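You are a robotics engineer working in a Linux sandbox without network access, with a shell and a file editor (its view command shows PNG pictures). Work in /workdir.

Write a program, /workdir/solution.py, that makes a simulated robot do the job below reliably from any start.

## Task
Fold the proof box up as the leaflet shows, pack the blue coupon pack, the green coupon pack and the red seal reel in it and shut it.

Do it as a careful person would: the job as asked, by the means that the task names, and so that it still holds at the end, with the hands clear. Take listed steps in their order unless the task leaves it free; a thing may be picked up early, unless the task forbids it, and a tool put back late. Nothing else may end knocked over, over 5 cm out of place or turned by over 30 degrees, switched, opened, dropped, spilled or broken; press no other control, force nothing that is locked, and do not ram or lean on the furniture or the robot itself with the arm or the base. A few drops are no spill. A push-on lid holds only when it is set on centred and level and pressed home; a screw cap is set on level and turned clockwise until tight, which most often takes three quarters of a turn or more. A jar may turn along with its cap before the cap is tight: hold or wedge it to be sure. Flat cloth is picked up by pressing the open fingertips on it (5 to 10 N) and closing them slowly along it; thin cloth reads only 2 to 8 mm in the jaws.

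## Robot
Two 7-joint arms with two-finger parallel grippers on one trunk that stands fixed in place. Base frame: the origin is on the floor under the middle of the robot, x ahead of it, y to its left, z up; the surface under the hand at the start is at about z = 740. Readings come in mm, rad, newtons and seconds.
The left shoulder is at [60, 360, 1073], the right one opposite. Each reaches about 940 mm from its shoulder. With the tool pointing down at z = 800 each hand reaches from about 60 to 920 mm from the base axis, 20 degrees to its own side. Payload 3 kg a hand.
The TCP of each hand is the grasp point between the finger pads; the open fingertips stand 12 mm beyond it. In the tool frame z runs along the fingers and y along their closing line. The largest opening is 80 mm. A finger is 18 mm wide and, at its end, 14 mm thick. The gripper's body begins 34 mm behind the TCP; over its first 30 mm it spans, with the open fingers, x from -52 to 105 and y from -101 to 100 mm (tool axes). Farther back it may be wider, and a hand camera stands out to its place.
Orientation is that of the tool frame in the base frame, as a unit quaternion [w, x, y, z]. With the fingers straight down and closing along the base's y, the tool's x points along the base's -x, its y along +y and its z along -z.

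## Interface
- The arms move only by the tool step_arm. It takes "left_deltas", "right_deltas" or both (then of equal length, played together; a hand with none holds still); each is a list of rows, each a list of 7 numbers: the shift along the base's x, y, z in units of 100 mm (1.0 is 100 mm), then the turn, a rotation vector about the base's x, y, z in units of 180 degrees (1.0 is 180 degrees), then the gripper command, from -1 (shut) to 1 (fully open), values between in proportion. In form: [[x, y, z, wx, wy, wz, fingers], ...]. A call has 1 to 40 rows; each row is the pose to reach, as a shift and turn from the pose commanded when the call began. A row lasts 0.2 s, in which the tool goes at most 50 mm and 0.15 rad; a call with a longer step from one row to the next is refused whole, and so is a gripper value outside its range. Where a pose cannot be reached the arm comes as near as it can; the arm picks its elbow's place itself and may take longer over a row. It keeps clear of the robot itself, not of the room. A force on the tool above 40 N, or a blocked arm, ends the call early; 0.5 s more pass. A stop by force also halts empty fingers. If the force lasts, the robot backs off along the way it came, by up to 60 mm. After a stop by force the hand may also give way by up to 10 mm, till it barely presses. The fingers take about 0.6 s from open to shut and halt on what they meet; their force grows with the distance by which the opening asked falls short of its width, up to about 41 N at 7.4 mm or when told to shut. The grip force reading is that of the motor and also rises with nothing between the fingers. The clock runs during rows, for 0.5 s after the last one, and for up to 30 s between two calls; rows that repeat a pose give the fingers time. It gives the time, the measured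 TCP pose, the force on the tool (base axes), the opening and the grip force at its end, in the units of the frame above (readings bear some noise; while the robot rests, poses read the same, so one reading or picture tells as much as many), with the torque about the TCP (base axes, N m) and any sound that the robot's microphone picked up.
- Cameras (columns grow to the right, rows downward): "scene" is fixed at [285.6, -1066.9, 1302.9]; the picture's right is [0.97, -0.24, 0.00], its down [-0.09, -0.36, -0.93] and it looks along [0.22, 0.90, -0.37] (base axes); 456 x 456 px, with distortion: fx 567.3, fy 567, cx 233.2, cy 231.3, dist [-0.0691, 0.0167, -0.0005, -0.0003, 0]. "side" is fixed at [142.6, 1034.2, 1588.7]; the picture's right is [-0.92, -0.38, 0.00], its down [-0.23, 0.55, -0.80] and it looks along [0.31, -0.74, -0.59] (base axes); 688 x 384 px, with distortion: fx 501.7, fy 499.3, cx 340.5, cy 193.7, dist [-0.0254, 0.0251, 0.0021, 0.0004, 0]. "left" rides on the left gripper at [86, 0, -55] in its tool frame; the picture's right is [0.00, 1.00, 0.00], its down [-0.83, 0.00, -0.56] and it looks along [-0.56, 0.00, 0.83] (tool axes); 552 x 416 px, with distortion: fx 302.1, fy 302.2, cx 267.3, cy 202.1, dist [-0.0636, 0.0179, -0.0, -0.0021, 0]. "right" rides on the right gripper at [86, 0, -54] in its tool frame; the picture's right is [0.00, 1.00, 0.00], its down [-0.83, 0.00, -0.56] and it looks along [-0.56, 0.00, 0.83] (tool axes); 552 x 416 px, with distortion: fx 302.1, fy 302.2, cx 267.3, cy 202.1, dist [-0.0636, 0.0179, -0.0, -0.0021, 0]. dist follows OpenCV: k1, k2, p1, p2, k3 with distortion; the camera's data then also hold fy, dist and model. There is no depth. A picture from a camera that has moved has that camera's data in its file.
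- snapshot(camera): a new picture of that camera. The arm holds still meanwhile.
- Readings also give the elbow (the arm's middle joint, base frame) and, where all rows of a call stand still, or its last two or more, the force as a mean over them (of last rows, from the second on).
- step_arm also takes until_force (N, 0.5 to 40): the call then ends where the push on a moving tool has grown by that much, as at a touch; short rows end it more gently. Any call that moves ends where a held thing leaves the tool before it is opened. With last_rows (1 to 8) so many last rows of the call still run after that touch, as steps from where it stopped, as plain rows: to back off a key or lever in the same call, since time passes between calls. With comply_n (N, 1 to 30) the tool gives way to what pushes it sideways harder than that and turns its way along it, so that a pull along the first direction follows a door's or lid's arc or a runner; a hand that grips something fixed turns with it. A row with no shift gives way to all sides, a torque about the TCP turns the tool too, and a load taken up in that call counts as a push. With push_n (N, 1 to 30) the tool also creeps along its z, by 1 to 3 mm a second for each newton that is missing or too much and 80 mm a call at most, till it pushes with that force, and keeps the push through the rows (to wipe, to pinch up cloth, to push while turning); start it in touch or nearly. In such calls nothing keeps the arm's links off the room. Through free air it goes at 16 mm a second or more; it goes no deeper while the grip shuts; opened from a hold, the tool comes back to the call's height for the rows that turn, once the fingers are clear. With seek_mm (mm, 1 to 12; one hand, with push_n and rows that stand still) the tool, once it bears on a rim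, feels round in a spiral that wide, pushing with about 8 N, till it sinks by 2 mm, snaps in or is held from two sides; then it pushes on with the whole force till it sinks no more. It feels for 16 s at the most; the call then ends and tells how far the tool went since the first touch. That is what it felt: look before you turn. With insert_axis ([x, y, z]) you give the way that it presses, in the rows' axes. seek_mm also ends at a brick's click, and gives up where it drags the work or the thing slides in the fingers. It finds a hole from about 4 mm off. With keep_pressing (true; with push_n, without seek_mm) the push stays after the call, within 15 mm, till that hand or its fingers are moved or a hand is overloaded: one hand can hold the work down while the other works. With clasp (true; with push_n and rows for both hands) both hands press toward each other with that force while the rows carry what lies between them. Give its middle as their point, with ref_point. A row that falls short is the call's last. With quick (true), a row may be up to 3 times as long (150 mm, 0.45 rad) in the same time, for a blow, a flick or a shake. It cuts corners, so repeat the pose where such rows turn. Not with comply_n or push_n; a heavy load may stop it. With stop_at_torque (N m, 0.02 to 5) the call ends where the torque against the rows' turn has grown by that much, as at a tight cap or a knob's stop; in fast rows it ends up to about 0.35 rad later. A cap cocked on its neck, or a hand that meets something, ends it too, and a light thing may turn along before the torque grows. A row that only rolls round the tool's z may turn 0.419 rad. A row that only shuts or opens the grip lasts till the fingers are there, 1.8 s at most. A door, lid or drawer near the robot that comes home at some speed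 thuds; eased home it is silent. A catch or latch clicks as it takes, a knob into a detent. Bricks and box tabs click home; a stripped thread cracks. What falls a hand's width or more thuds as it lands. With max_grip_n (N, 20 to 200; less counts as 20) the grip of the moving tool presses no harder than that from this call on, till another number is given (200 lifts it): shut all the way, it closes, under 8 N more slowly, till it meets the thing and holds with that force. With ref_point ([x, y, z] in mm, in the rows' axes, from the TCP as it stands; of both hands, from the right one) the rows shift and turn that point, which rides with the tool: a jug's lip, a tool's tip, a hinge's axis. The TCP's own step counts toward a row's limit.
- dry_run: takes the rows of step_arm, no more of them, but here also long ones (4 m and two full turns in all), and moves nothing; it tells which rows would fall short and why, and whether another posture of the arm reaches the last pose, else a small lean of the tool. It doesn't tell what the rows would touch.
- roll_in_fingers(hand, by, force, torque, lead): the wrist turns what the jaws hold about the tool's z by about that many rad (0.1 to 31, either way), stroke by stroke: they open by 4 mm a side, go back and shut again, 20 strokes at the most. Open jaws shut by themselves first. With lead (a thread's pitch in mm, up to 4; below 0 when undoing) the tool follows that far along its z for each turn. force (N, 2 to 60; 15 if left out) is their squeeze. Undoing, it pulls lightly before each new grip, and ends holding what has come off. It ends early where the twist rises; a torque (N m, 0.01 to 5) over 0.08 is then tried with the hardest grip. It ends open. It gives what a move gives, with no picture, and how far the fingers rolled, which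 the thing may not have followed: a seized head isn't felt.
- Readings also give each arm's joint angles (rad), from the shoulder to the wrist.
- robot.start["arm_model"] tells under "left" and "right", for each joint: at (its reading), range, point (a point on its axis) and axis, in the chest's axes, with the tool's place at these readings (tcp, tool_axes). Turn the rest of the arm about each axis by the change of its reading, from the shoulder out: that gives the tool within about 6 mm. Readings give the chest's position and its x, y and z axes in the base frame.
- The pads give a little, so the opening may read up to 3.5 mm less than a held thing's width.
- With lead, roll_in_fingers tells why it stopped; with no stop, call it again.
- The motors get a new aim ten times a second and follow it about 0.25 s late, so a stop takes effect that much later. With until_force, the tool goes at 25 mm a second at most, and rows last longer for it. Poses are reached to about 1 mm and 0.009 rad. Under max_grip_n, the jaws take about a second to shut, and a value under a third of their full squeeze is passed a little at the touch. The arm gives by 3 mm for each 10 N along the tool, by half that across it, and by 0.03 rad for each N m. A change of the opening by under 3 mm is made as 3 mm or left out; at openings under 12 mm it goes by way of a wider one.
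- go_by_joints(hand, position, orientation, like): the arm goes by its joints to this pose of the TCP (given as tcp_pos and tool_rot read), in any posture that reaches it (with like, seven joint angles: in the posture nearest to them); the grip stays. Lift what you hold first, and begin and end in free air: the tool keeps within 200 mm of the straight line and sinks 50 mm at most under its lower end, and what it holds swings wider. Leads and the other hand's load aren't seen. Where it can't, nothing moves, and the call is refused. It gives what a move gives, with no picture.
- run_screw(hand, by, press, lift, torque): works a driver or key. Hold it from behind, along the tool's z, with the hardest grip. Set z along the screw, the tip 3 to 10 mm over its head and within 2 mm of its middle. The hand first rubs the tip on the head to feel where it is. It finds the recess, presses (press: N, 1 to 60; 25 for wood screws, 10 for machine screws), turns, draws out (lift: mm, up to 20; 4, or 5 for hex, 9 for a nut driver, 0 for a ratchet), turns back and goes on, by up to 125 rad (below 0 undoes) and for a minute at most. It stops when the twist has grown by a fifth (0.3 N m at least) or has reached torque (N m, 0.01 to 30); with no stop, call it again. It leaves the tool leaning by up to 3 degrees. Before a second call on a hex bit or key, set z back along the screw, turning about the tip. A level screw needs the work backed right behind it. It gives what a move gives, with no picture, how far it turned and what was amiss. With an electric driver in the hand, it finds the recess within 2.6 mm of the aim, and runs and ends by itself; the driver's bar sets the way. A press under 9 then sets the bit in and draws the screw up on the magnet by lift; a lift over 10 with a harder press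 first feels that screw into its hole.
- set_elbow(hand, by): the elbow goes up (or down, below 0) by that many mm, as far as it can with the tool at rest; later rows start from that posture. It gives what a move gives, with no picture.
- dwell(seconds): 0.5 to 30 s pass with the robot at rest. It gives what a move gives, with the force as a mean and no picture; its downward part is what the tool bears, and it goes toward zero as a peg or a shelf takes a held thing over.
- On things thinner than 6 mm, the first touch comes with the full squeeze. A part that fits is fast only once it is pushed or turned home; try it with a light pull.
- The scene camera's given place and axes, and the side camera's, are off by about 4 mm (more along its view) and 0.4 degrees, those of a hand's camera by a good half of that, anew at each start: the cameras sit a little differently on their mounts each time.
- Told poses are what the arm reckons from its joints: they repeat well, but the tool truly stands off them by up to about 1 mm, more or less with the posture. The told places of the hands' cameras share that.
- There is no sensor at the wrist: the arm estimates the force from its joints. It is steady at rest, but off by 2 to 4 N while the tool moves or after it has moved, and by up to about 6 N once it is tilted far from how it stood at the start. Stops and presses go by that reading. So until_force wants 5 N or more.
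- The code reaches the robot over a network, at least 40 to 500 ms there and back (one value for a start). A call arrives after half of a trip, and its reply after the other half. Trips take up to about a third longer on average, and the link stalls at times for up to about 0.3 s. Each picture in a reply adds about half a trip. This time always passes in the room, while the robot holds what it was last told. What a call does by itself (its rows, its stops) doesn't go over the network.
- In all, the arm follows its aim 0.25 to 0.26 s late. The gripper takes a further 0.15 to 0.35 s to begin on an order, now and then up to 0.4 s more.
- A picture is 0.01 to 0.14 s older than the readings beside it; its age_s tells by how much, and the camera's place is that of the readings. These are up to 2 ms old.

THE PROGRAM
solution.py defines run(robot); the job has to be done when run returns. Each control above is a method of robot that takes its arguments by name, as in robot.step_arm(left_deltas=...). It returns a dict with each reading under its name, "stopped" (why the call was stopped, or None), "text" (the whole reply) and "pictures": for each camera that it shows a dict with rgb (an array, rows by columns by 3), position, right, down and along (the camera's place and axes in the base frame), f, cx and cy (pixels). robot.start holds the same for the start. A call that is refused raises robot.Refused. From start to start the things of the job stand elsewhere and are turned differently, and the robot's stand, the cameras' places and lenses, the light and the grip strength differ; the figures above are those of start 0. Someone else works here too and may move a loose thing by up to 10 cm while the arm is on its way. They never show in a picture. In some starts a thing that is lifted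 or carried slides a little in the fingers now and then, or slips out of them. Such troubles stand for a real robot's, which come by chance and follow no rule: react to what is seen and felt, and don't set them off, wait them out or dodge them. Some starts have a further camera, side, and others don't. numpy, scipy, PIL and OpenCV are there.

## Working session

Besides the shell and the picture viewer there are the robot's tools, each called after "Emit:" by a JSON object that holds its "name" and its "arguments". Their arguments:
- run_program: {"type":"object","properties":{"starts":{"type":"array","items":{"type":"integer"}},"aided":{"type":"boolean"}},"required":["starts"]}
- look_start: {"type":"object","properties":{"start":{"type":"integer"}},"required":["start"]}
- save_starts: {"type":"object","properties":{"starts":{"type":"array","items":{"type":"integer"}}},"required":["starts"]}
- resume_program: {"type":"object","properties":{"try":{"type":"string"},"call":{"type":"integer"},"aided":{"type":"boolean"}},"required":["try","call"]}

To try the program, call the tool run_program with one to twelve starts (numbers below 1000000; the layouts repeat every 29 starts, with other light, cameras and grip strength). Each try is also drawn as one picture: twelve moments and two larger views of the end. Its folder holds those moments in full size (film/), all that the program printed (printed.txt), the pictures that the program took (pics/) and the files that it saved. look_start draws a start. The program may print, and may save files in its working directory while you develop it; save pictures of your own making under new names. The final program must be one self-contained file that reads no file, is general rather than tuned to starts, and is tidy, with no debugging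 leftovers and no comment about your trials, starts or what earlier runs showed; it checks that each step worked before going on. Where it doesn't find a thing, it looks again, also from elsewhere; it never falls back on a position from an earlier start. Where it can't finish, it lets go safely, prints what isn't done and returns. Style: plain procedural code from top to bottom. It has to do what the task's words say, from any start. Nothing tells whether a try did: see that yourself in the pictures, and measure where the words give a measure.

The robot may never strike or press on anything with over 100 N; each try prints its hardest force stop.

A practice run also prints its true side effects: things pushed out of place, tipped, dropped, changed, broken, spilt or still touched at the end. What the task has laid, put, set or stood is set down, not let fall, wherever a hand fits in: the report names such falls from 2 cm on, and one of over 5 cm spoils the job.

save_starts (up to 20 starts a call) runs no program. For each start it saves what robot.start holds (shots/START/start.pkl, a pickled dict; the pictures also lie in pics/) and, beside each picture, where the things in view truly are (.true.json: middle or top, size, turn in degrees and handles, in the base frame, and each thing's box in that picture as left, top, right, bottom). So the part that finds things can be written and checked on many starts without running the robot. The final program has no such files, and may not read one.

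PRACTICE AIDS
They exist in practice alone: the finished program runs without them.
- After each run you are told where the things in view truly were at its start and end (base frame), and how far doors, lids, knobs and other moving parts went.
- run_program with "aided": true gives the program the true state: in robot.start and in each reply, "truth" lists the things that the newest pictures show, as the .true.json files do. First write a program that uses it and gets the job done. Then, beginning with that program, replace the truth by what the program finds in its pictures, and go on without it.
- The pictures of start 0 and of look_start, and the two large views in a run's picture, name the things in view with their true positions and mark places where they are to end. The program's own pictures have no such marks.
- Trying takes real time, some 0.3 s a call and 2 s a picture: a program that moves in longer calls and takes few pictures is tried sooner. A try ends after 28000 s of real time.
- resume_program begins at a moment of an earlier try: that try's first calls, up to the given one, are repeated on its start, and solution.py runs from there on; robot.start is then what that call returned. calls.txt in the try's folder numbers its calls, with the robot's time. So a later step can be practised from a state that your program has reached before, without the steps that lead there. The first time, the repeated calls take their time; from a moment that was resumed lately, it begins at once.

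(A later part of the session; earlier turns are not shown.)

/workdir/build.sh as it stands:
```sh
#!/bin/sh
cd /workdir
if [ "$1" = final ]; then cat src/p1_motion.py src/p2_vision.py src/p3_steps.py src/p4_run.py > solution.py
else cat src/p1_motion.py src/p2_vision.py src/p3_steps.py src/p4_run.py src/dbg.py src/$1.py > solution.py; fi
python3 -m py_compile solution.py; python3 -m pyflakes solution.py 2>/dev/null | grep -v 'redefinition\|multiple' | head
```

```bash
cd /workdir; cat src/p4_run.py; cat src/p1_motion.py
```

```text
# ---------------------------------------------------------------- the job

def let_go():
    """After a trouble: puts back what a hand still holds, and draws the fingers out and up."""
    for hand in (LEFT, RIGHT):
        resync(hand)
    if S.held:
        hand, name, axes, _ = S.held
        S.lost.add(name)
        if opening(hand) > ITEMS[name].width - 6:
            with suppress(Trouble):
                set_down(S.places[name], axes, 0, max(tip(hand)[2], 30))
        if S.held and opening(hand) > ITEMS[name].width - 6:
            with suppress(Trouble):
                touch(hand, shifted(hand, UP * (4 - tip(hand)[2])), step=4)
        S.held = None
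    for hand in (LEFT, RIGHT):
        with suppress(Trouble):
            grip(hand, min(80, opening(hand) + 10), max_grip_n=200)
            if tip(hand)[2] < 200:
                position, axes, width = S.aim[hand]
                go(hand, (position - 45 * axes[:, 2], axes, width), step=10)
        resync(hand)
    with suppress(Trouble):
        lift_hands(160)
    with suppress(Trouble):
        part_hands()
    with suppress(Trouble):
        lift_hands(240)


def persist(done, step, *arguments, tries=6, squarely=True):
    """Repeats a step until it is seen to be done; tells whether it is."""
    for _ in range(tries):
        try:
            if S.troubled:
                locate()
                S.troubled = False
            if done():
                return True
            if squarely and not lies_well(1.5):
                for _ in range(3):
                    if not lies_well():
                        slide_box()
            step(*arguments)
        except Trouble as trouble:
            print(f"{' '.join((step.__name__, *arguments)).replace('_', ' ')}: {trouble}")
            let_go()
            S.troubled = True
    with suppress(Trouble):
        if S.troubled:
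            locate()
            S.troubled = False
    return not S.troubled and done()


def begin(robot):
    S.robot, S.reply, S.mirror = robot, robot.start, np.ones(3)
    S.aim = {hand: (*measured(hand), min(80, opening(hand))) for hand in (LEFT, RIGHT)}
    S.mount, S.grey = {LEFT: np.zeros(6), RIGHT: np.zeros(6)}, {}
    S.box, S.angles, S.fixed, S.unsure = np.zeros(3), dict.fromkeys(PANELS, 0.0), set(), []
    S.places, S.lost, S.off_seat, S.held = {}, set(), {}, None
    S.clicks, S.surveys = 0, 0
    S.troubled = S.calibrated = S.wall_folded = False


def take_stock():
    """Finds the blank, the items, the table's edge and what else stands about."""
    views = find_box_anew(known=False)
    if cos_sin(S.box[2])[0] < 0:
        set_mirror(-S.mirror[1])
        views = find_box_anew(known=False)
    S.box[2] = (S.box[2] + 180) % 360 - 180
    S.box = fit_box(views, S.box, S.angles, calibrate=True)[0]
    S.places = {name: search_item(views, name) for name in ITEMS}
    for name in ITEMS:
        if S.places[name] is None:
            find_item_anew(name)
    S.edge = table_edge(views)
    S.clutter = clutter(views)
    S.goal = work_pose()
    locate()


def do_the_job():
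    """Gives what could not be done, or None."""
    for tries_left in (2, 1, 0):
        try:
            take_stock()
            break
        except Trouble as trouble:
            if not tries_left:
                return f"{trouble}; nothing is folded or packed"
    for name in ITEMS:
        persist(lambda: not in_the_way(name), park, name, tries=7, squarely=False)
    persist(lies_well, slide_box, tries=5, squarely=False)
    persist(lambda: S.calibrated, calibrate_cameras, tries=2)

    for name in SIDES:
        if not persist(lambda: S.angles[name] > 80, fold_side, name):
            return f"the {name} is not up; the box is not folded, packed or shut"
    if not persist(lambda: not ears_out(), fold_ears) and min(S.angles[name] for name in EARS) < 70:
        return "the ears are not in; the box is not folded, packed or shut"
    if not persist(lambda: S.angles["front wall"] > 9, raise_front):
        return "the front wall is not up; the box is not folded, packed or shut"
    if not persist(latched, roll_front) and S.angles["front wall"] < 84:
        return "the front wall is not latched; the box is not folded, packed or shut"
    persist(lambda: S.wall_folded and lid_lies_back(), fold_back_wall, tries=3)
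    for name in WINGS:
        if not persist(lambda: S.angles[name] > 82, fold_wing, name):
            return f"the lid's {name} is not folded; the box is not packed or shut"
    if not persist(lambda: S.angles["flap"] > 55, fold_flap, squarely=False):
        return "the lid's flap is not folded; the box is not packed or shut"

    for name in ITEMS:
        persist(lambda: S.off_seat.get(name, np.inf) < 1, pack, name, tries=8, squarely=False)
        if S.off_seat.get(name, np.inf) > 4:
            return f"the {name} is not in the box; the box is not shut"
    for name in WINGS:  # an item that slipped out may have bent them open
        persist(lambda: S.angles[name] > 80, fold_wing, name, squarely=False)
    persist(lambda: S.angles["flap"] > 55, fold_flap, squarely=False)
    if not persist(is_shut, shut, tries=3, squarely=False):
        return "the lid is not shut"
    return None if latched() else "the front wall's tabs were not heard to latch"


def run(robot):
    begin(robot)
    left_undone = do_the_job()
    with suppress(Trouble):
        lift_hands(200)
    print(f"Not done: {left_undone}." if left_undone else "The box is folded, packed and shut.")
"""Folds the proof box from its flat blank, packs the coupon packs and the reel in it and shuts it.

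Work frame: the base frame, moved up to the table top and mirrored if need be so that the
blank's lid lies to the left. Box frame: origin in the middle of the box's bottom, Y toward
the lid, X away from the robot. Lengths are in mm, angles in degrees, forces in newtons.
A pose is (TCP position, tool axes, opening) in the work frame.
"""
import re
from contextlib import suppress
from types import SimpleNamespace

import cv2
import numpy as np
from scipy.optimize import least_squares
from scipy.spatial.transform import Rotation

TABLE_Z = 740.0
UP = np.array([0.0, 0.0, 1.0])
LEFT, RIGHT = "left", "right"
TIP = (0, 0, 12)
CAMERA = (86, 0, -55)
EASY_POSTURE = [0.2, 0.15, 0.2, 2.1, 0.1, 1.1, 0.4]

S = SimpleNamespace()


class Trouble(Exception):
    """A step did not go as it should."""


# ---------------------------------------------------------------- frames

def toward(angle):
    return np.array([np.cos(np.radians(angle)), np.sin(np.radians(angle)), 0.0])


def turn(axis, angle):
    return Rotation.from_rotvec(np.asarray(axis, float) * np.radians(angle)).as_matrix()


def cos_sin(angle):
    return np.cos(np.radians(angle)), np.sin(np.radians(angle))


def tool(heading, lean_to=0, lean=0):
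    """Fingers down, camera toward `heading`, the hand's body leaning toward `lean_to`."""
    x = toward(heading)
    return turn(toward(lean_to + 90), lean) @ np.column_stack([x, np.cross(-UP, x), -UP])


def on_table(point, axes, width, at=TIP):
    """The pose that puts the tool's point `at` on a point of the work frame."""
    return np.asarray(point, float) - axes @ np.asarray(at, float), axes, width


def from_box(points, box=None):
    x, y, yaw = S.box if box is None else box
    return np.asarray(points, float) @ turn(UP, yaw).T + [x, y, 0]


def to_box(points, box=None):
    x, y, yaw = S.box if box is None else box
    return (np.asarray(points, float) - [x, y, 0]) @ turn(UP, yaw)


def on_box(point, axes, width, at=TIP):
    """As on_table, with the point and the axes given in the box frame."""
    return on_table(from_box(point), turn(UP, S.box[2]) @ axes, width, at)


def arm(hand):
    """The real arm behind a hand of the work frame."""
    return hand if S.mirror[1] > 0 else other(hand)


def measured(hand):
    w, x, y, z = S.reply[arm(hand) + "_tool_rot"]
    axes = Rotation.from_quat([x, y, z, w]).as_matrix() * np.outer(S.mirror, S.mirror)
    return (np.array(S.reply[arm(hand) + "_tcp_pos"]) - UP * TABLE_Z) * S.mirror, axes


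def force(hand):
    return np.array(S.reply[arm(hand) + "_force"]) * S.mirror


def opening(hand):
    return S.reply[arm(hand) + "_width"]


def tip(hand, at=TIP):
    """Where a point of the tool is, in the box frame."""
    position, axes = measured(hand)
    return to_box(position + axes @ np.asarray(at, float))


def resync(hand):
    S.aim[hand] = (*measured(hand), S.aim[hand][2])


def shifted(hand, shift=(0, 0, 0), width=None):
    """The hand's present aim, shifted along the box's axes."""
    position, axes, now = S.aim[hand]
    return position + turn(UP, S.box[2]) @ np.asarray(shift, float), axes, now if width is None else width


def set_mirror(sign):
    widths = {arm(hand): S.aim[hand][2] for hand in S.aim}
    S.mirror = np.array([1.0, sign, 1.0])
    S.aim = {hand: (*measured(hand), widths[arm(hand)]) for hand in S.aim}


# ---------------------------------------------------------------- moves

def rows_along(ways, step, swing):
    """Cuts each hand's way into rows, so that the hands pass their waypoints together."""
    count = max(len(way) for way in ways.values())
    ways = {hand: [S.aim[hand]] + way + way[-1:] * (count - len(way)) for hand, way in ways.items()}
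    rows = {hand: [] for hand in ways}
    for i in range(count):
        turns = {hand: Rotation.from_matrix(way[i + 1][1] @ way[i][1].T).as_rotvec() for hand, way in ways.items()}
        parts = max(max(np.linalg.norm(way[i + 1][0] - way[i][0]) / step, np.linalg.norm(turns[hand]) / swing)
                    for hand, way in ways.items())
        parts = max(1, int(np.ceil(parts - 1e-6)))
        for hand, way in ways.items():
            (p0, axes, w0), (p1, _, w1) = way[i], way[i + 1]
            for t in np.arange(1, parts + 1) / parts:
                turned = Rotation.from_rotvec(turns[hand] * t).as_matrix() @ axes
                rows[hand].append((p0 + (p1 - p0) * t, turned, w0 + (w1 - w0) * t))
    return rows


def row_for(hand, pose):
    position, axes, width = pose
    spin = Rotation.from_matrix(axes @ S.aim[hand][1].T).as_rotvec() * S.mirror * S.mirror[1]
    grip = np.clip(width / 40 - 1, -1, 1)
    return [float(v) for v in (*((position - S.aim[hand][0]) * S.mirror / 100), *(spin / np.pi), grip)]


def heading_of(hand, axes):
    """Where the camera points, counted so that the wrist can turn from any one value to another."""
    least = -61 if hand == LEFT else 61
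    return (np.degrees(np.arctan2(axes[1, 0], axes[0, 0])) - least) % 360 + least


def move(ways, step=40, swing=0.14, **options):
    """Plays the ways of one or both hands. Tells whether a touch that was asked for ended it."""
    for hand, way in ways.items():
        now, then = heading_of(hand, S.aim[hand][1]), heading_of(hand, way[0][1])
        if abs(then - now) > 150:
            go(hand, (S.aim[hand][0], tool((now + then) / 2), S.aim[hand][2]))
    rows = rows_along(ways, step, swing)
    for first in range(0, max(map(len, rows.values())), 40):
        part = {hand: poses[first:first + 40] for hand, poses in rows.items()}
        deltas = {arm(hand) + "_deltas": [row_for(hand, pose) for pose in poses] for hand, poses in part.items()}
        try:
            S.reply = S.robot.step_arm(**deltas, **options)
        except S.robot.Refused as refusal:
            raise Trouble(f"a move was refused: {refusal}")
        stopped, short = S.reply["stopped"], "out of reach" in S.reply["text"]
        S.clicks += S.reply["text"].count("click")
        for hand, poses in part.items():
            S.aim[hand] = poses[-1]
            if stopped or short or "push_n" in options:
                resync(hand)
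        if stopped and "as much as was asked" in stopped:
            return True
        if stopped and "left the tool" in stopped and not S.held:  # card that was squeezed has given way
            at = first + int((re.findall(r"row (\d+)", stopped) or [len(part[hand])])[0])
            return at < len(rows[hand]) and move({hand: poses[at:] for hand, poses in rows.items()}, step, swing, **options)
        if stopped or short:
            raise Trouble(stopped or "a pose is out of reach")
    return False


def go(hand, *poses, **options):
    return move({hand: list(poses)}, **options)


def touch(hand, pose, push=6, step=1.5):
    return go(hand, pose, until_force=push, step=step)


def wait(seconds):
    S.reply = S.robot.dwell(seconds=seconds)


def grip(hand, width, **options):
    go(hand, *[shifted(hand, width=width)] * 3, **options)


def press(hand):
    """Bears down on what the hand touches, and keeps doing so while the other hand works."""
    go(hand, *[shifted(hand)] * 3, push_n=22, keep_pressing=True, insert_axis=[0, 0, -1])


def let_up(hand):
    """Ends a press. A stop by force ends it just as well."""
    with suppress(Trouble):
        go(hand, shifted(hand, UP * 17), step=5)
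    resync(hand)


def rise(hand, height):
    go(hand, shifted(hand, UP * max(0, height - tip(hand)[2])))


def straighten_arms():
    """An arm that has wound itself up would swing its elbow into the other one's way."""
    for hand in (LEFT, RIGHT):
        side = arm(hand)
        joints = S.reply[side + "_joint angles"]
        if abs(joints[0] - joints[2]) > 0.6:
            try:
                S.reply = S.robot.go_by_joints(hand=side, position=S.reply[side + "_tcp_pos"],
                                               orientation=S.reply[side + "_tool_rot"], like=EASY_POSTURE)
            except S.robot.Refused:
                with suppress(S.robot.Refused):
                    S.reply = S.robot.set_elbow(hand=side, by=250)
            resync(hand)


def viewpoint(point, heading, lean, width=80):
    """The pose with the hand's camera at a point; at a lean of 34 it looks straight down."""
    return on_table(point, tool(heading, heading + 180, lean), width, CAMERA)


def from_shoulder(hand, place):
    return np.asarray(place)[..., :2] - (60, 360 if hand == LEFT else -360)


def other(hand):
    return RIGHT if hand == LEFT else LEFT
```

```bash
cd /workdir; cat src/p2_vision.py; ./build.sh final; cp solution.py final_v4.py; rm -rf src_v4; cp -r src src_v4; wc solution.py
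```

```text
# ---------------------------------------------------------------- the blank

CARD = 3.0


def both(outline):
    """An outline that is symmetric about the box's Y axis, from its half at X > 0."""
    return outline + [(-x, y) for x, y in reversed(outline)]


def panels_of_blank():
    """name: (parent, point on the crease, direction away from the crease, convex outline when flat)"""
    panels = {
        "bottom": (None, (0, 0), 0, both([(91.5, -86.5), (91.5, 86.5)])),
        "front wall": ("bottom", (0, -86.5), 270, both([(91.5, -134.5), (91.5, -86.5)])),
        "wall top": ("front wall", (0, -134.5), 270, both([(88, -141.3), (88, -134.5)])),
        "inner wall": ("wall top", (0, -141.3), 270, both([(85.5, -187.3), (88.3, -141.3)])),
        "back wall": ("bottom", (0, 86.5), 90, both([(91.5, 86.5), (91.5, 134.5)])),
        "lid": ("back wall", (0, 134.5), 90, both([(87, 134.5), (87, 297.7)])),
        "flap": ("lid", (0, 297.7), 90, both([(82, 297.7), (70, 336.5)])),
    }
    for name, sign in (("near", -1), ("far", 1)):
        out = 90 - 90 * sign
        half = {
            "side": ("bottom", (91.5, 0), out, [(91.5, -83), (139.5, -83), (139.5, 83), (91.5, 83)]),
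            "front ear": (name + " side", (115, -83), 270,
                          [(94, -83), (94, -143), (127, -143), (137.5, -125), (137.5, -83)]),
            "back ear": (name + " side", (115, 83), 90,
                         [(94, 83), (94, 137.3), (127, 137.3), (137.5, 121), (137.5, 83)]),
            "wing": ("lid", (87, 0), out,
                     [(87, 138), (102, 147), (115, 161.5), (124, 179), (127, 192), (127, 275), (87, 290.5)]),
            "tab": ("inner wall", (0, -186.5), 270, [(31, -186.5), (34, -190.3), (66, -190.3), (69, -186.5)]),
        }
        for part, (parent, (x, y), away, outline) in half.items():
            panels[f"{name} {part}"] = (parent, (sign * x, y), away, [(sign * u, v) for u, v in outline])
    return panels


PANELS = panels_of_blank()
PRISMS = {name: np.array([(x, y, z) for z in (0, CARD) for x, y in panel[3]], float) for name, panel in PANELS.items()}


def fold_up(box, angles):
    """For each panel the rotation and shift from the flat blank to where it is in the work frame."""
    placed = {"bottom": (turn(UP, box[2]), np.array([box[0], box[1], 0.0]))}
    for name, (parent, (x, y), away, _) in PANELS.items():
        if parent:
            rotation, shift = placed[parent]
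            crease = np.array([x, y, CARD / 2])
            bent = rotation @ turn(toward(away - 90), angles[name]) if angles[name] else rotation
            placed[name] = (bent, shift + rotation @ crease - bent @ crease)
    return placed


# ---------------------------------------------------------------- pictures

def view_from(shot, camera, hand_pose):
    view = SimpleNamespace(camera=camera, rgb=np.asarray(shot["rgb"], np.float32),
                           position=(np.array(shot["position"]) - UP * TABLE_Z) * S.mirror,
                           axes=np.array([shot["right"], shot["down"], shot["along"]]) * S.mirror,
                           focal=np.array([shot["f"], shot.get("fy", shot["f"])]),
                           centre=np.array([shot["cx"], shot["cy"]]), lens=shot.get("dist", [0] * 5))
    position, axes, width = hand_pose
    view.clear = np.ones(view.rgb.shape[:2], np.uint8)
    for sign in (-1, 1):
        finger = [(x, sign * (width / 2 + y), z) for x, y, z in
                  ((10, -1, 12), (10, 15, 12), (-10, -1, 12), (-10, -1, -8), (-18, 8, -36), (12, 16, -8), (12, 38, -30))]
        corners = pixels(view, position + np.array(finger) @ axes.T)
        cv2.fillConvexPoly(view.clear, cv2.convexHull(np.int32(corners)), 0)
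    view.clear = cv2.erode(view.clear, np.ones((15, 15), np.uint8))
    return view


def look(hand):
    camera = arm(hand)
    view = view_from(S.robot.snapshot(camera=camera)["pictures"][camera], camera, (*measured(hand), opening(hand)))
    if camera not in S.grey:
        S.grey[camera] = commonest_tint(view)
    return coloured(view)


def commonest_tint(view):
    """The tint of the bare table, which is grey, in this camera."""
    rgb = cv2.blur(view.rgb, (5, 5))[view.clear > 0] + 2
    tints = np.log(rgb[:, [0, 2]] / rgb[:, [1]])
    counts = np.histogram2d(*tints.T, bins=61, range=[[-0.305, 0.305]] * 2)[0]
    red, blue = np.unravel_index(cv2.GaussianBlur(counts, (0, 0), 1.5).argmax(), counts.shape)
    return np.exp(np.array([red - 30, 0, blue - 30], np.float32) / 100)


def coloured(view):
    """Adds the colours as logarithms, free of the camera's tint, and how far each pixel is brown card."""
    view.log = np.log(cv2.GaussianBlur(view.rgb, (0, 0), 0.7) / S.grey[view.camera] + 2)
    red, green, blue = np.moveaxis(view.log, -1, 0)
    view.card = np.clip((red - blue - 0.12) / 0.3, 0, 1) * (red - green < 0.55)
    return view


def pinhole(view, points, mount=None):
    """Where points of the work frame fall in the camera, at unit depth."""
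    mount = S.mount[view.camera] if mount is None else mount
    seen = (np.asarray(points, float) - view.position) @ view.axes.T
    seen = seen + mount[:3] + np.cross(np.radians(mount[3:]), seen)
    return seen[..., :2] / np.maximum(seen[..., 2:], 1.0)


def through_lens(view, flat):
    k1, k2, p1, p2, k3 = view.lens
    x, y = np.moveaxis(np.clip(flat, -1.5, 1.5), -1, 0)
    r2 = x * x + y * y
    gain = 1 + k1 * r2 + k2 * r2 ** 2 + k3 * r2 ** 3
    bent = [x * gain + 2 * p1 * x * y + p2 * (r2 + 2 * x * x), y * gain + p1 * (r2 + 2 * y * y) + 2 * p2 * x * y]
    return np.stack(bent, -1) * view.focal + view.centre


def pixels(view, points):
    return through_lens(view, pinhole(view, points))


def sample(image, at):
    at = np.float32(at)
    return cv2.remap(image, at[..., 0], at[..., 1], cv2.INTER_LINEAR)


def grid(xs, ys, z):
    return np.stack(np.broadcast_arrays(xs[:, None], ys[None, :], z), -1)


def from_above(views, points, layer):
    """The mean of a layer of the views at a grid of points; NaN where none of them sees the point."""
    total, count = 0.0, 0.0
    for view in views:
        at = pixels(view, points)
        seen = sample(np.float32(view.clear), at) > 0.99
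        total = total + sample(np.float32(layer(view)), at) * seen
        count = count + seen
    return np.where(count > 0, total / np.maximum(count, 1), np.nan)


# ---------------------------------------------------------------- finding the box

def search_box(views, angles, middle, spread):
    """The pose within `spread` of `middle` at which the box's outline from above matches best."""
    cell, half = 5.0, 75
    xs, ys = np.arange(100, 1000, cell), np.arange(-800, 800, cell)
    points = grid(xs, ys, CARD)
    card = from_above(views, points, lambda view: view.card)
    card = np.pad(np.float32(np.nan_to_num(2 * card - 1)), half)
    allowed = np.uint8(np.all(abs(points[..., :2] - middle[:2]) < spread[:2], axis=-1))
    best = (-np.inf, None)
    for yaw in middle[2] + np.arange(-spread[2], spread[2], 3):
        shape = np.zeros((2 * half + 1,) * 2, np.float32)
        for name, (rotation, shift) in fold_up((0, 0, yaw), angles).items():
            corners = (PRISMS[name] @ rotation.T + shift)[:, [1, 0]] / cell + half
            cv2.fillConvexPoly(shape, cv2.convexHull(np.int32(corners * 16)), 1, shift=4)
        rim = cv2.dilate(shape, np.ones((9, 9), np.uint8)) - shape
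        pattern = shape / shape.sum() - rim / rim.sum()
        _, score, _, (j, i) = cv2.minMaxLoc(cv2.matchTemplate(card, pattern, cv2.TM_CCORR), allowed)
        best = max(best, (score, np.array([xs[i], ys[j], yaw], float)), key=lambda found: found[0])
    return best[1]


def outline_of(view, placed):
    """The panels' outlines in the camera, and the mask that they fill at `scale` pixels a unit."""
    scale, middle = 300, 400
    mask, hulls = np.zeros((2 * middle, 2 * middle), np.uint8), {}
    for name, (rotation, shift) in placed.items():
        flat = np.clip(pinhole(view, PRISMS[name] @ rotation.T + shift), -20, 20)
        order = cv2.convexHull(np.float32(flat), returnPoints=False).ravel()
        hulls[name] = (order, flat)
        cv2.fillConvexPoly(mask, np.int32((flat[order] * scale + middle) * 16), 1, shift=4)
    return hulls, lambda flat: sample(mask, flat * scale + middle)


def edges_seen(view, placed, reach):
    """Points on the box's outline, each with the card's edge found within `reach` pixels of it."""
    hulls, covered = outline_of(view, placed)
    names, points, normals = [], [], []
    for name, (order, flat) in hulls.items():
        for a, b in zip(order, np.roll(order, -1)):
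            along = flat[b] - flat[a]
            count = min(int(np.linalg.norm(along) * view.focal[0] / 6), 60)
            for t in (np.arange(count) + 0.5) / max(count, 1):
                names.append(name)
                points.append(PRISMS[name][a] * (1 - t) + PRISMS[name][b] * t)
                normals.append(np.array([along[1], -along[0]]) / np.linalg.norm(along))
    names, points, normals = np.array(names), np.array(points), np.array(normals)
    flat = pinhole(view, place_points(names, points, placed))
    offsets = np.arange(-reach - 4, reach + 4.1, 0.5)
    lines = flat[:, None] + normals[:, None] * offsets[:, None] / view.focal[0]
    at = through_lens(view, lines)
    close = abs(offsets) <= 5
    usable = ~covered(lines)[:, (offsets >= 2) & close].any(1) & sample(view.clear, at)[:, close].all(1)
    card = sample(view.card, at)
    kernel = np.concatenate([np.ones(8), [0], -np.ones(8)]) / 8
    drop = np.lib.stride_tricks.sliding_window_view(card, 17, axis=1) @ kernel
    peak = (drop - 0.15 * abs(offsets[8:-8]) / reach).argmax(1)
    rows = np.arange(len(peak))
    window = card[rows[:, None], peak[:, None] + np.arange(17)]
    found = usable & (drop[rows, peak] > 0.55) & (peak > 0) & (peak < drop.shape[1] - 1)
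    offset = offsets[peak] - 0.25 + 0.5 * window.sum(1)
    target = flat + normals * offset[:, None] / view.focal[0]
    return SimpleNamespace(view=view, names=names[found], points=points[found], normals=normals[found],
                           target=target[found], expected=usable.sum())


def place_points(names, points, placed):
    result = np.empty_like(points)
    for name in np.unique(names):
        rotation, shift = placed[name]
        result[names == name] = points[names == name] @ rotation.T + shift
    return result


def misses(edges, placed, mount=None):
    flat = pinhole(edges.view, place_points(edges.names, edges.points, placed), mount)
    return ((flat - edges.target) * edges.normals).sum(1) * edges.view.focal[0]


def fit_box(views, box, angles, loose=(), calibrate=False):
    """Fits the box's pose and its `loose` creases to the views, and if asked the cameras' mounts.

    Gives the pose, the angles and the share of the outline that was found where it should be.
    """
    cameras = sorted({view.camera for view in views}) if calibrate else []
    guess = np.concatenate([box, [angles[name] for name in loose], np.zeros(6 * len(cameras))])
    spread = np.array([100, 100, 100] + [6] * len(loose) + [0.5, 0.5, 0.7, 0.05, 0.05, 0.05] * len(cameras))

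    def unpack(values):
        mounts = dict(zip(cameras, values[3 + len(loose):].reshape(-1, 6)))
        return values[:3], {**angles, **dict(zip(loose, values[3:]))}, mounts

    def residuals(values, softness):
        pose, bends, mounts = unpack(values)
        placed = fold_up(pose, bends)
        errors = np.concatenate([misses(edges, placed, mounts.get(edges.view.camera)) for edges in found])
        errors = np.sign(errors) * softness * np.sqrt(np.log1p((errors / softness) ** 2))
        return np.concatenate([errors, (values - guess) / spread])

    values = guess
    for reach in (22, 10, 4):
        placed = fold_up(*unpack(values)[:2])
        found = [edges_seen(view, placed, reach) for view in views]
        if sum(len(edges.names) for edges in found) < 30:
            return box, angles, 0.0
        values = least_squares(residuals, values, args=(reach / 4,), x_scale=np.minimum(spread, 1), max_nfev=12).x
        S.mount.update(unpack(values)[2])
    pose, bends, _ = unpack(values)
    good = sum((abs(misses(edges, fold_up(pose, bends))) < 2).sum() for edges in found)
    return pose, bends, good / sum(edges.expected for edges in found)


def likeliest(views, choices):
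    """Of several settings for some creases, the one whose outline agrees best with the views."""
    across = np.stack(np.meshgrid(np.arange(-1, 1, 0.008), np.arange(-0.7, 0.7, 0.008)), -1)
    scores = np.array([-0.2 * sum(abs(S.angles[name] - angle) for name, angle in choice.items()) for choice in choices])
    for view in views:
        at = through_lens(view, across)
        evidence = (2 * sample(view.card, at) - 1) * sample(view.clear, at)
        for i, choice in enumerate(choices):
            covered = outline_of(view, fold_up(S.box, {**S.angles, **choice}))[1]
            scores[i] += (evidence * covered(across)).sum()
    return choices[scores.argmax()]


def roughness(view):
    light = view.log[..., 1]
    return cv2.GaussianBlur(abs(light - cv2.GaussianBlur(light, (0, 0), 2)), (0, 0), 1.5)


def ear_seen(views, name):
    """An ear's angle. It stands in front of other card, so it is told by the flutes along its top edge."""
    x, y = np.sign(PANELS[name][1])
    top = np.array([(137.5 * x, along * y, CARD / 2) for along in np.arange(95, 121, 1.5)])
    angles = np.arange(-25, 126, 2)
    placed = [fold_up(S.box, {**S.angles, name: angle})[name] for angle in angles]
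    seen = from_above(views, np.array([top @ rotation.T + shift for rotation, shift in placed]), roughness)
    return float(angles[np.nan_to_num(seen).mean(1).argmax()])


# ---------------------------------------------------------------- finding the other things

ITEMS = {"blue coupon pack": SimpleNamespace(channel=2, width=48, radius=54, seat=(15, 41), play=(7, 7.5)),
         "green coupon pack": SimpleNamespace(channel=1, width=48, radius=54, seat=(27, -25), play=(5.5, 13)),
         "red seal reel": SimpleNamespace(channel=0, width=52, radius=27, seat=(-53, -16), play=(5, 14))}
ITEM_HEIGHT = 21.5
CELL = 4.0
XS, YS = np.arange(160, 960, CELL), np.arange(-760, 760, CELL)


def colour_of(view, name):
    """How far each pixel has the item's colour, from 0 to 1."""
    red, green, blue = np.moveaxis(view.log, -1, 0)
    lead = (red - green - 0.2, np.minimum(green - red, 3 * (green - blue)), np.minimum(blue - red, 2 * (blue - green)))
    return np.clip((lead[ITEMS[name].channel] - 0.15) / 0.3, 0, 1)


def warmth(view):
    return view.log[..., 0] - view.log[..., 2]


def search_item(views, name):
    """The item's rough place: a patch of its colour and size that is not part of something larger."""
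    points = grid(XS, YS, ITEM_HEIGHT)
    maps = np.nan_to_num([from_above([view], points, lambda v: colour_of(v, name)) for view in views])
    grey = abs(from_above(views, points, warmth)) < 0.1
    joined = cv2.morphologyEx(np.uint8(maps.max(0) > 0.6), cv2.MORPH_CLOSE, np.ones((5, 5), np.uint8))
    count, labels, stats, _ = cv2.connectedComponentsWithStats(joined)
    best = (0, None)
    for label in range(1, count):
        area = stats[label, cv2.CC_STAT_AREA] * CELL ** 2
        if 400 < area < 6500 and label not in labels[[0, -1]] and label not in labels[:, [0, -1]]:
            weight = maps.sum(0) * (labels == label)
            middle = (points[..., :2] * weight[..., None]).sum((0, 1)) / weight.sum()
            ring = abs(np.linalg.norm(points[..., :2] - middle, axis=-1) - 75) < 15
            surround = max(grey[ring].mean(), float(np.all(abs(to_box([*middle, 0])[:2] - (0, 110)) < (130, 230))))
            best = max(best, (surround * min(area, 1500), middle), key=lambda found: found[0])
    return best[1] if best[0] > 200 else None


def table_edge(views):
    """How far ahead the table begins: where the pictures brighten along their whole width, from floor to top."""
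    xs = np.arange(210, 560, 2.0)
    points = grid(xs, YS[abs(YS) < 480], 0)
    light = np.hstack([from_above([view], points, lambda v: np.where(v.card > 0.3, np.nan, v.log[..., 2])) for view in views])
    step = np.ma.median(np.ma.masked_invalid(light[8:] - light[:-8]), axis=1).filled(0)
    if step.max() < 0.15:
        raise Trouble("the table's edge was not found")
    return xs[step.argmax() + 4]


def footprint(box, x_half, y_from, y_to):
    """Each cell's distance from a rectangle in the box frame."""
    x, y, _ = np.moveaxis(to_box(grid(XS, YS, 0), box), -1, 0)
    return np.hypot(np.maximum(abs(x) - x_half, 0), np.maximum(np.maximum(y_from - y, y - y_to), 0))


def distance_from(place):
    return np.linalg.norm(grid(XS, YS, 0)[..., :2] - place, axis=-1)


def clutter(views):
    """The cells of the table that are taken up by things that have no part in the job."""
    taken = ~(abs(from_above(views, grid(XS, YS, 0), warmth)) < 0.1)
    taken &= (footprint(S.box, 140, -191, 337) > 10) & (XS[:, None] > S.edge + 10)
    for name, place in S.places.items():
        taken &= distance_from(place) > ITEMS[name].radius + 25
    return cv2.morphologyEx(np.uint8(taken), cv2.MORPH_OPEN, np.ones((5, 5), np.uint8)) > 0


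def clearance():
    """Each cell's distance from the things that have no part in the job."""
    return cv2.distanceTransform(np.uint8(~S.clutter), cv2.DIST_L2, 5) * CELL
 1579  9344 70235 solution.py
```

Emit:
{"name": "run_program", "arguments": {"starts": [245,246,247,248,249,250,251,252,253,254], "aided": false}}

```text
start 245: the program ran to its end; ended at 799 s after 496 calls; force stops 0; side effects: none; picture: runs/151_start245/film.png
truly, at the start (base frame, mm): proof box middle [529.0, 58.0, 741.0], turned -32.0 degrees; blue coupon pack middle [503.0, 405.0, 750.0], turned -140.0 degrees; proof box inside top [530.0, 59.0, 743.0], turned -32.0 degrees; green coupon pack middle [720.0, 444.0, 750.0], turned 40.0 degrees; red seal reel middle [553.0, -216.0, 751.0], turned 156.0 degrees; proof box left lid wing middle [557.0, 300.0, 741.0], turned to 0.0 degrees (shut 90.0, open 0.0); proof box left back ear middle [490.0, 213.0, 741.0], turned to 0.0 degrees (shut 90.0, open 0.0); proof box right side middle [626.0, -4.0, 741.0], turned to 0.0 degrees (shut 90.0, open 0.0); proof box lid middle [645.0, 240.0, 741.0], turned to 0.0 degrees (shut 90.0, open 0.0); proof box right front ear middle [566.0, -99.0, 741.0], turned to -0.0 degrees (shut 90.0, open 0.0); proof box left side middle [431.0, 120.0, 741.0], turned to 0.0 degrees (shut 90.0, open 0.0); proof box back wall middle [588.0, 151.0, 741.0], turned to -0.0 degrees (shut 90.0, open 0.0); leaflet middle [860.0, -69.0, 873.0], turned -93.0 degrees; proof box front wall middle [469.0, -36.0, 741.0], turned to -0.0 degrees (shut 90.0, open 0.0); proof box lid flap middle [699.0, 326.0, 741.0], turned to 0.0 degrees (shut 90.0, open 0.0); proof box right back ear middle [685.0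, 89.0, 741.0], turned to 0.0 degrees (shut 90.0, open 0.0)
truly, at the end (base frame, mm): proof box middle [510.0, -110.0, 741.0], turned 0.0 degrees; blue coupon pack middle [526.0, -68.0, 753.0], turned -180.0 degrees; proof box inside top [510.0, -109.0, 743.0], turned 0.0 degrees; green coupon pack middle [537.0, -137.0, 753.0], turned 0.0 degrees; red seal reel middle [457.0, -129.0, 754.0], turned 157.0 degrees; proof box wall top middle [510.0, -194.0, 790.0], turned to 89.5 degrees (shut 90.0, open 0.0); proof box lid middle [510.0, -103.0, 789.0], turned to 93.0 degrees (shut 90.0, open 0.0); proof box lid flap middle [510.0, -186.0, 769.0], turned to 86.5 degrees (shut 90.0, open 0.0); proof box inner wall middle [510.0, -190.0, 766.0], turned to 89.8 degrees (shut 90.0, open 0.0); proof box front wall middle [510.0, -197.0, 766.0], turned to 89.4 degrees (shut 90.0, open 0.0); proof box right front ear middle [573.0, -194.0, 766.0], turned to 89.6 degrees (shut 90.0, open 0.0); proof box right lid wing middle [597.0, -106.0, 770.0], turned to 89.1 degrees (shut 90.0, open 0.0); proof box left front ear middle [448.0, -194.0, 766.0], turned to 89.6 degrees (shut 90.0, open 0.0); proof box right side middle [602.0, -110.0, 766.0], turned to 89.3 degrees (shut 90.0, open 0.0); proof box left lid wing middle [422.0, -107.0, 770.0], turned to 88.0 degrees (shut 90.0, open 0.0); proof box left side middle [418.0, -111.0, 766.0], turned to 89.3 degrees (shut 90.0, open 0.0)
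truly, parts that move: proof box left lid wing turns from 90 (shut) to 0 (open) degrees: 0 at the start, 0 to 150.5 on the way, 88 at the end; proof box left back ear turns from 90 (shut) to 0 (open) degrees: 0 at the start, -23.2 to 161.8 on the way, 89.4 at the end; proof box right side turns from 90 (shut) to 0 (open) degrees: 0 at the start, 0 to 145.1 on the way, 89.3 at the end; proof box lid turns from 90 (shut) to 0 (open) degrees: 0 at the start, -0.1 to 93.1 on the way, 93 at the end; proof box right front ear turns from 90 (shut) to 0 (open) degrees: -0 at the start, -25.1 to 143 on the way, 89.6 at the end; proof box left side turns from 90 (shut) to 0 (open) degrees: 0 at the start, 0 to 144.5 on the way, 89.3 at the end; proof box back wall turns from 90 (shut) to 0 (open) degrees: -0 at the start, -0.4 to 90.7 on the way, 87.4 at the end; proof box front wall turns from 90 (shut) to 0 (open) degrees: -0 at the start, -0 to 92.1 on the way, 89.4 at the end
The box is folded, packed and shut.

start 246: the program ran to its end; ended at 778 s after 454 calls; force stops 0; side effects: none; picture: runs/151_start246/film.png
truly, at the start (base frame, mm): proof box middle [497.0, -33.0, 741.0], turned -29.0 degrees; blue coupon pack middle [480.0, 397.0, 750.0], turned 120.0 degrees; proof box inside top [498.0, -31.0, 743.0], turned -29.0 degrees; green coupon pack middle [646.0, 412.0, 750.0], turned -151.0 degrees; red seal reel middle [464.0, -294.0, 751.0], turned -19.0 degrees; proof box lid flap middle [652.0, 244.0, 741.0], turned to 0.0 degrees (shut 90.0, open 0.0); proof box left lid wing middle [512.0, 210.0, 741.0], turned to 0.0 degrees (shut 90.0, open 0.0); proof box lid middle [603.0, 156.0, 741.0], turned to 0.0 degrees (shut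 90.0, open 0.0); proof box right front ear middle [543.0, -187.0, 741.0], turned to -0.0 degrees (shut 90.0, open 0.0); proof box front wall middle [443.0, -129.0, 741.0], turned to -0.0 degrees (shut 90.0, open 0.0); proof box wall top middle [430.0, -153.0, 741.0], turned to -0.0 degrees (shut 90.0, open 0.0); proof box right side middle [598.0, -89.0, 741.0], turned to 0.0 degrees (shut 90.0, open 0.0); proof box inner wall middle [417.0, -177.0, 741.0], turned to 0.0 degrees (shut 90.0, open 0.0); proof box left back ear middle [450.0, 120.0, 741.0], turned to 0.0 degrees (shut 90.0, open 0.0); proof box right lid wing middle [697.0, 107.0, 741.0], turned to 0.0 degrees (shut 90.0, open 0.0); proof box back wall middle [551.0, 64.0, 741.0], turned to -0.0 degrees (shut 90.0, open 0.0)
truly, at the end (base frame, mm): proof box middle [512.0, -117.0, 741.0], turned -1.0 degrees; blue coupon pack middle [529.0, -75.0, 753.0], turned -180.0 degrees; proof box inside top [512.0, -115.0, 743.0], turned -1.0 degrees; green coupon pack middle [539.0, -143.0, 753.0], turned 179.0 degrees; red seal reel middle [458.0, -134.0, 754.0], turned -22.0 degrees; proof box wall top middle [510.0, -200.0, 790.0], turned to 89.2 degrees (shut 90.0, open 0.0); proof box lid middle [512.0, -109.0, 789.0], turned to 92.6 degrees (shut 90.0, open 0.0); proof box lid flap middle [510.0, -192.0, 770.0], turned to 87.0 degrees (shut 90.0, open 0.0); proof box inner wall middle [510.0, -196.0, 766.0], turned to 90.0 degrees (shut 90.0, open 0.0); proof box front wall middle [509.0, -203.0, 766.0], turned to 89.4 degrees (shut 90.0, open 0.0); proof box right front ear middle [572.0, -202.0, 766.0], turned to 89.6 degrees (shut 90.0, open 0.0); proof box right lid wing middle [599.0, -115.0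, 771.0], turned to 88.9 degrees (shut 90.0, open 0.0); proof box right side middle [604.0, -119.0, 766.0], turned to 89.2 degrees (shut 90.0, open 0.0); proof box left front ear middle [447.0, -198.0, 766.0], turned to 89.6 degrees (shut 90.0, open 0.0); proof box left lid wing middle [424.0, -110.0, 771.0], turned to 88.3 degrees (shut 90.0, open 0.0); proof box left side middle [420.0, -114.0, 766.0], turned to 89.2 degrees (shut 90.0, open 0.0)
truly, parts that move: proof box lid flap turns from 90 (shut) to 0 (open) degrees: 0 at the start, 0 to 118.3 on the way, 87 at the end; proof box left lid wing turns from 90 (shut) to 0 (open) degrees: 0 at the start, 0 to 151.2 on the way, 88.3 at the end; proof box lid turns from 90 (shut) to 0 (open) degrees: 0 at the start, -0.1 to 92.6 on the way, 92.6 at the end; proof box right front ear turns from 90 (shut) to 0 (open) degrees: -0 at the start, -25.4 to 143.5 on the way, 89.6 at the end; proof box front wall turns from 90 (shut) to 0 (open) degrees: -0 at the start, -0 to 91.6 on the way, 89.4 at the end; proof box wall top turns from 90 (shut) to 0 (open) degrees: -0 at the start, -0 to 97 on the way, 89.2 at the end; proof box right side turns from 90 (shut) to 0 (open) degrees: 0 at the start, 0 to 145.2 on the way, 89.2 at the end; proof box inner wall turns from 90 (shut) to 0 (open) degrees: 0 at the start, 0 to 109.8 on the way, 90 at the end
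The box is folded, packed and shut.

start 247: the program ran to its end; ended at 818 s after 500 calls; force stops 1, the hardest at 40 N; side effects: none; picture: runs/151_start247/film.png
truly, at the start (base frame, mm): proof box middle [541.0, -58.0, 741.0], turned 2.0 degrees; blue coupon pack middle [508.0, 329.0, 750.0], turned -37.0 degrees; proof box inside top [541.0, -57.0, 743.0], turned 2.0 degrees; green coupon pack middle [732.0, 298.0, 750.0], turned 72.0 degrees; red seal reel middle [470.0, -321.0, 751.0], turned -50.0 degrees; proof box lid flap middle [527.0, 259.0, 741.0], turned to 0.0 degrees (shut 90.0, open 0.0); proof box lid middle [532.0, 158.0, 741.0], turned to 0.0 degrees (shut 90.0, open 0.0); proof box right lid wing middle [637.0, 166.0, 741.0], turned to 0.0 degrees (shut 90.0, open 0.0); proof box front wall middle [546.0, -169.0, 741.0], turned to -0.0 degrees (shut 90.0, open 0.0); proof box wall top middle [547.0, -196.0, 741.0], turned to -0.0 degrees (shut 90.0, open 0.0); proof box inner wall middle [548.0, -223.0, 741.0], turned to 0.0 degrees (shut 90.0, open 0.0); proof box left front ear middle [430.0, -176.0, 741.0], turned to -0.0 degrees (shut 90.0, open 0.0); proof box left lid wing middle [426.0, 156.0, 741.0], turned to 0.0 degrees (shut 90.0, open 0.0); proof box right front ear middle [661.0, -166.0, 741.0], turned to -0.0 degrees (shut 90.0, open 0.0); proof box left side middle [425.0, -63.0, 741.0], turned to 0.0 degrees (shut 90.0, open 0.0); proof box back wall middle [536.0, 52.0, 741.0], turned to -0.0 degrees (shut 90.0, open 0.0)
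truly, at the end (base frame, mm): proof box middle [562.0, -113.0, 741.0], turned 0.0 degrees; blue coupon pack middle [575.0, -69.0, 753.0], turned 1.0 degrees; proof box inside top [562.0, -112.0, 743.0], turned 0.0 degrees; green coupon pack middle [591.0, -142.0, 753.0], turned 179.0 degrees; red seal reel middle [509.0, -133.0, 754.0], turned -50.0 degrees; proof box wall top middle [563.0, -197.0, 790.0], turned to 88.2 degrees (shut 90.0, open 0.0); proof box lid middle [562.0, -106.0, 788.0], turned to 93.6 degrees (shut 90.0, open 0.0); proof box lid flap middle [562.0, -189.0, 767.0], turned to 86.1 degrees (shut 90.0, open 0.0); proof box inner wall middle [562.0, -193.0, 766.0], turned to 91.0 degrees (shut 90.0, open 0.0); proof box front wall middle [563.0, -200.0, 766.0], turned to 89.4 degrees (shut 90.0, open 0.0); proof box right front ear middle [625.0, -197.0, 766.0], turned to 89.6 degrees (shut 90.0, open 0.0); proof box right lid wing middle [649.0, -109.0, 769.0], turned to 89.1 degrees (shut 90.0, open 0.0); proof box left front ear middle [500.0, -197.0, 766.0], turned to 89.6 degrees (shut 90.0, open 0.0); proof box right side middle [654.0, -113.0, 766.0], turned to 89.4 degrees (shut 90.0, open 0.0); proof box left lid wing middle [475.0, -110.0, 769.0], turned to 88.6 degrees (shut 90.0, open 0.0); proof box left side middle [470.0, -114.0, 766.0], turned to 89.4 degrees (shut 90.0, open 0.0)
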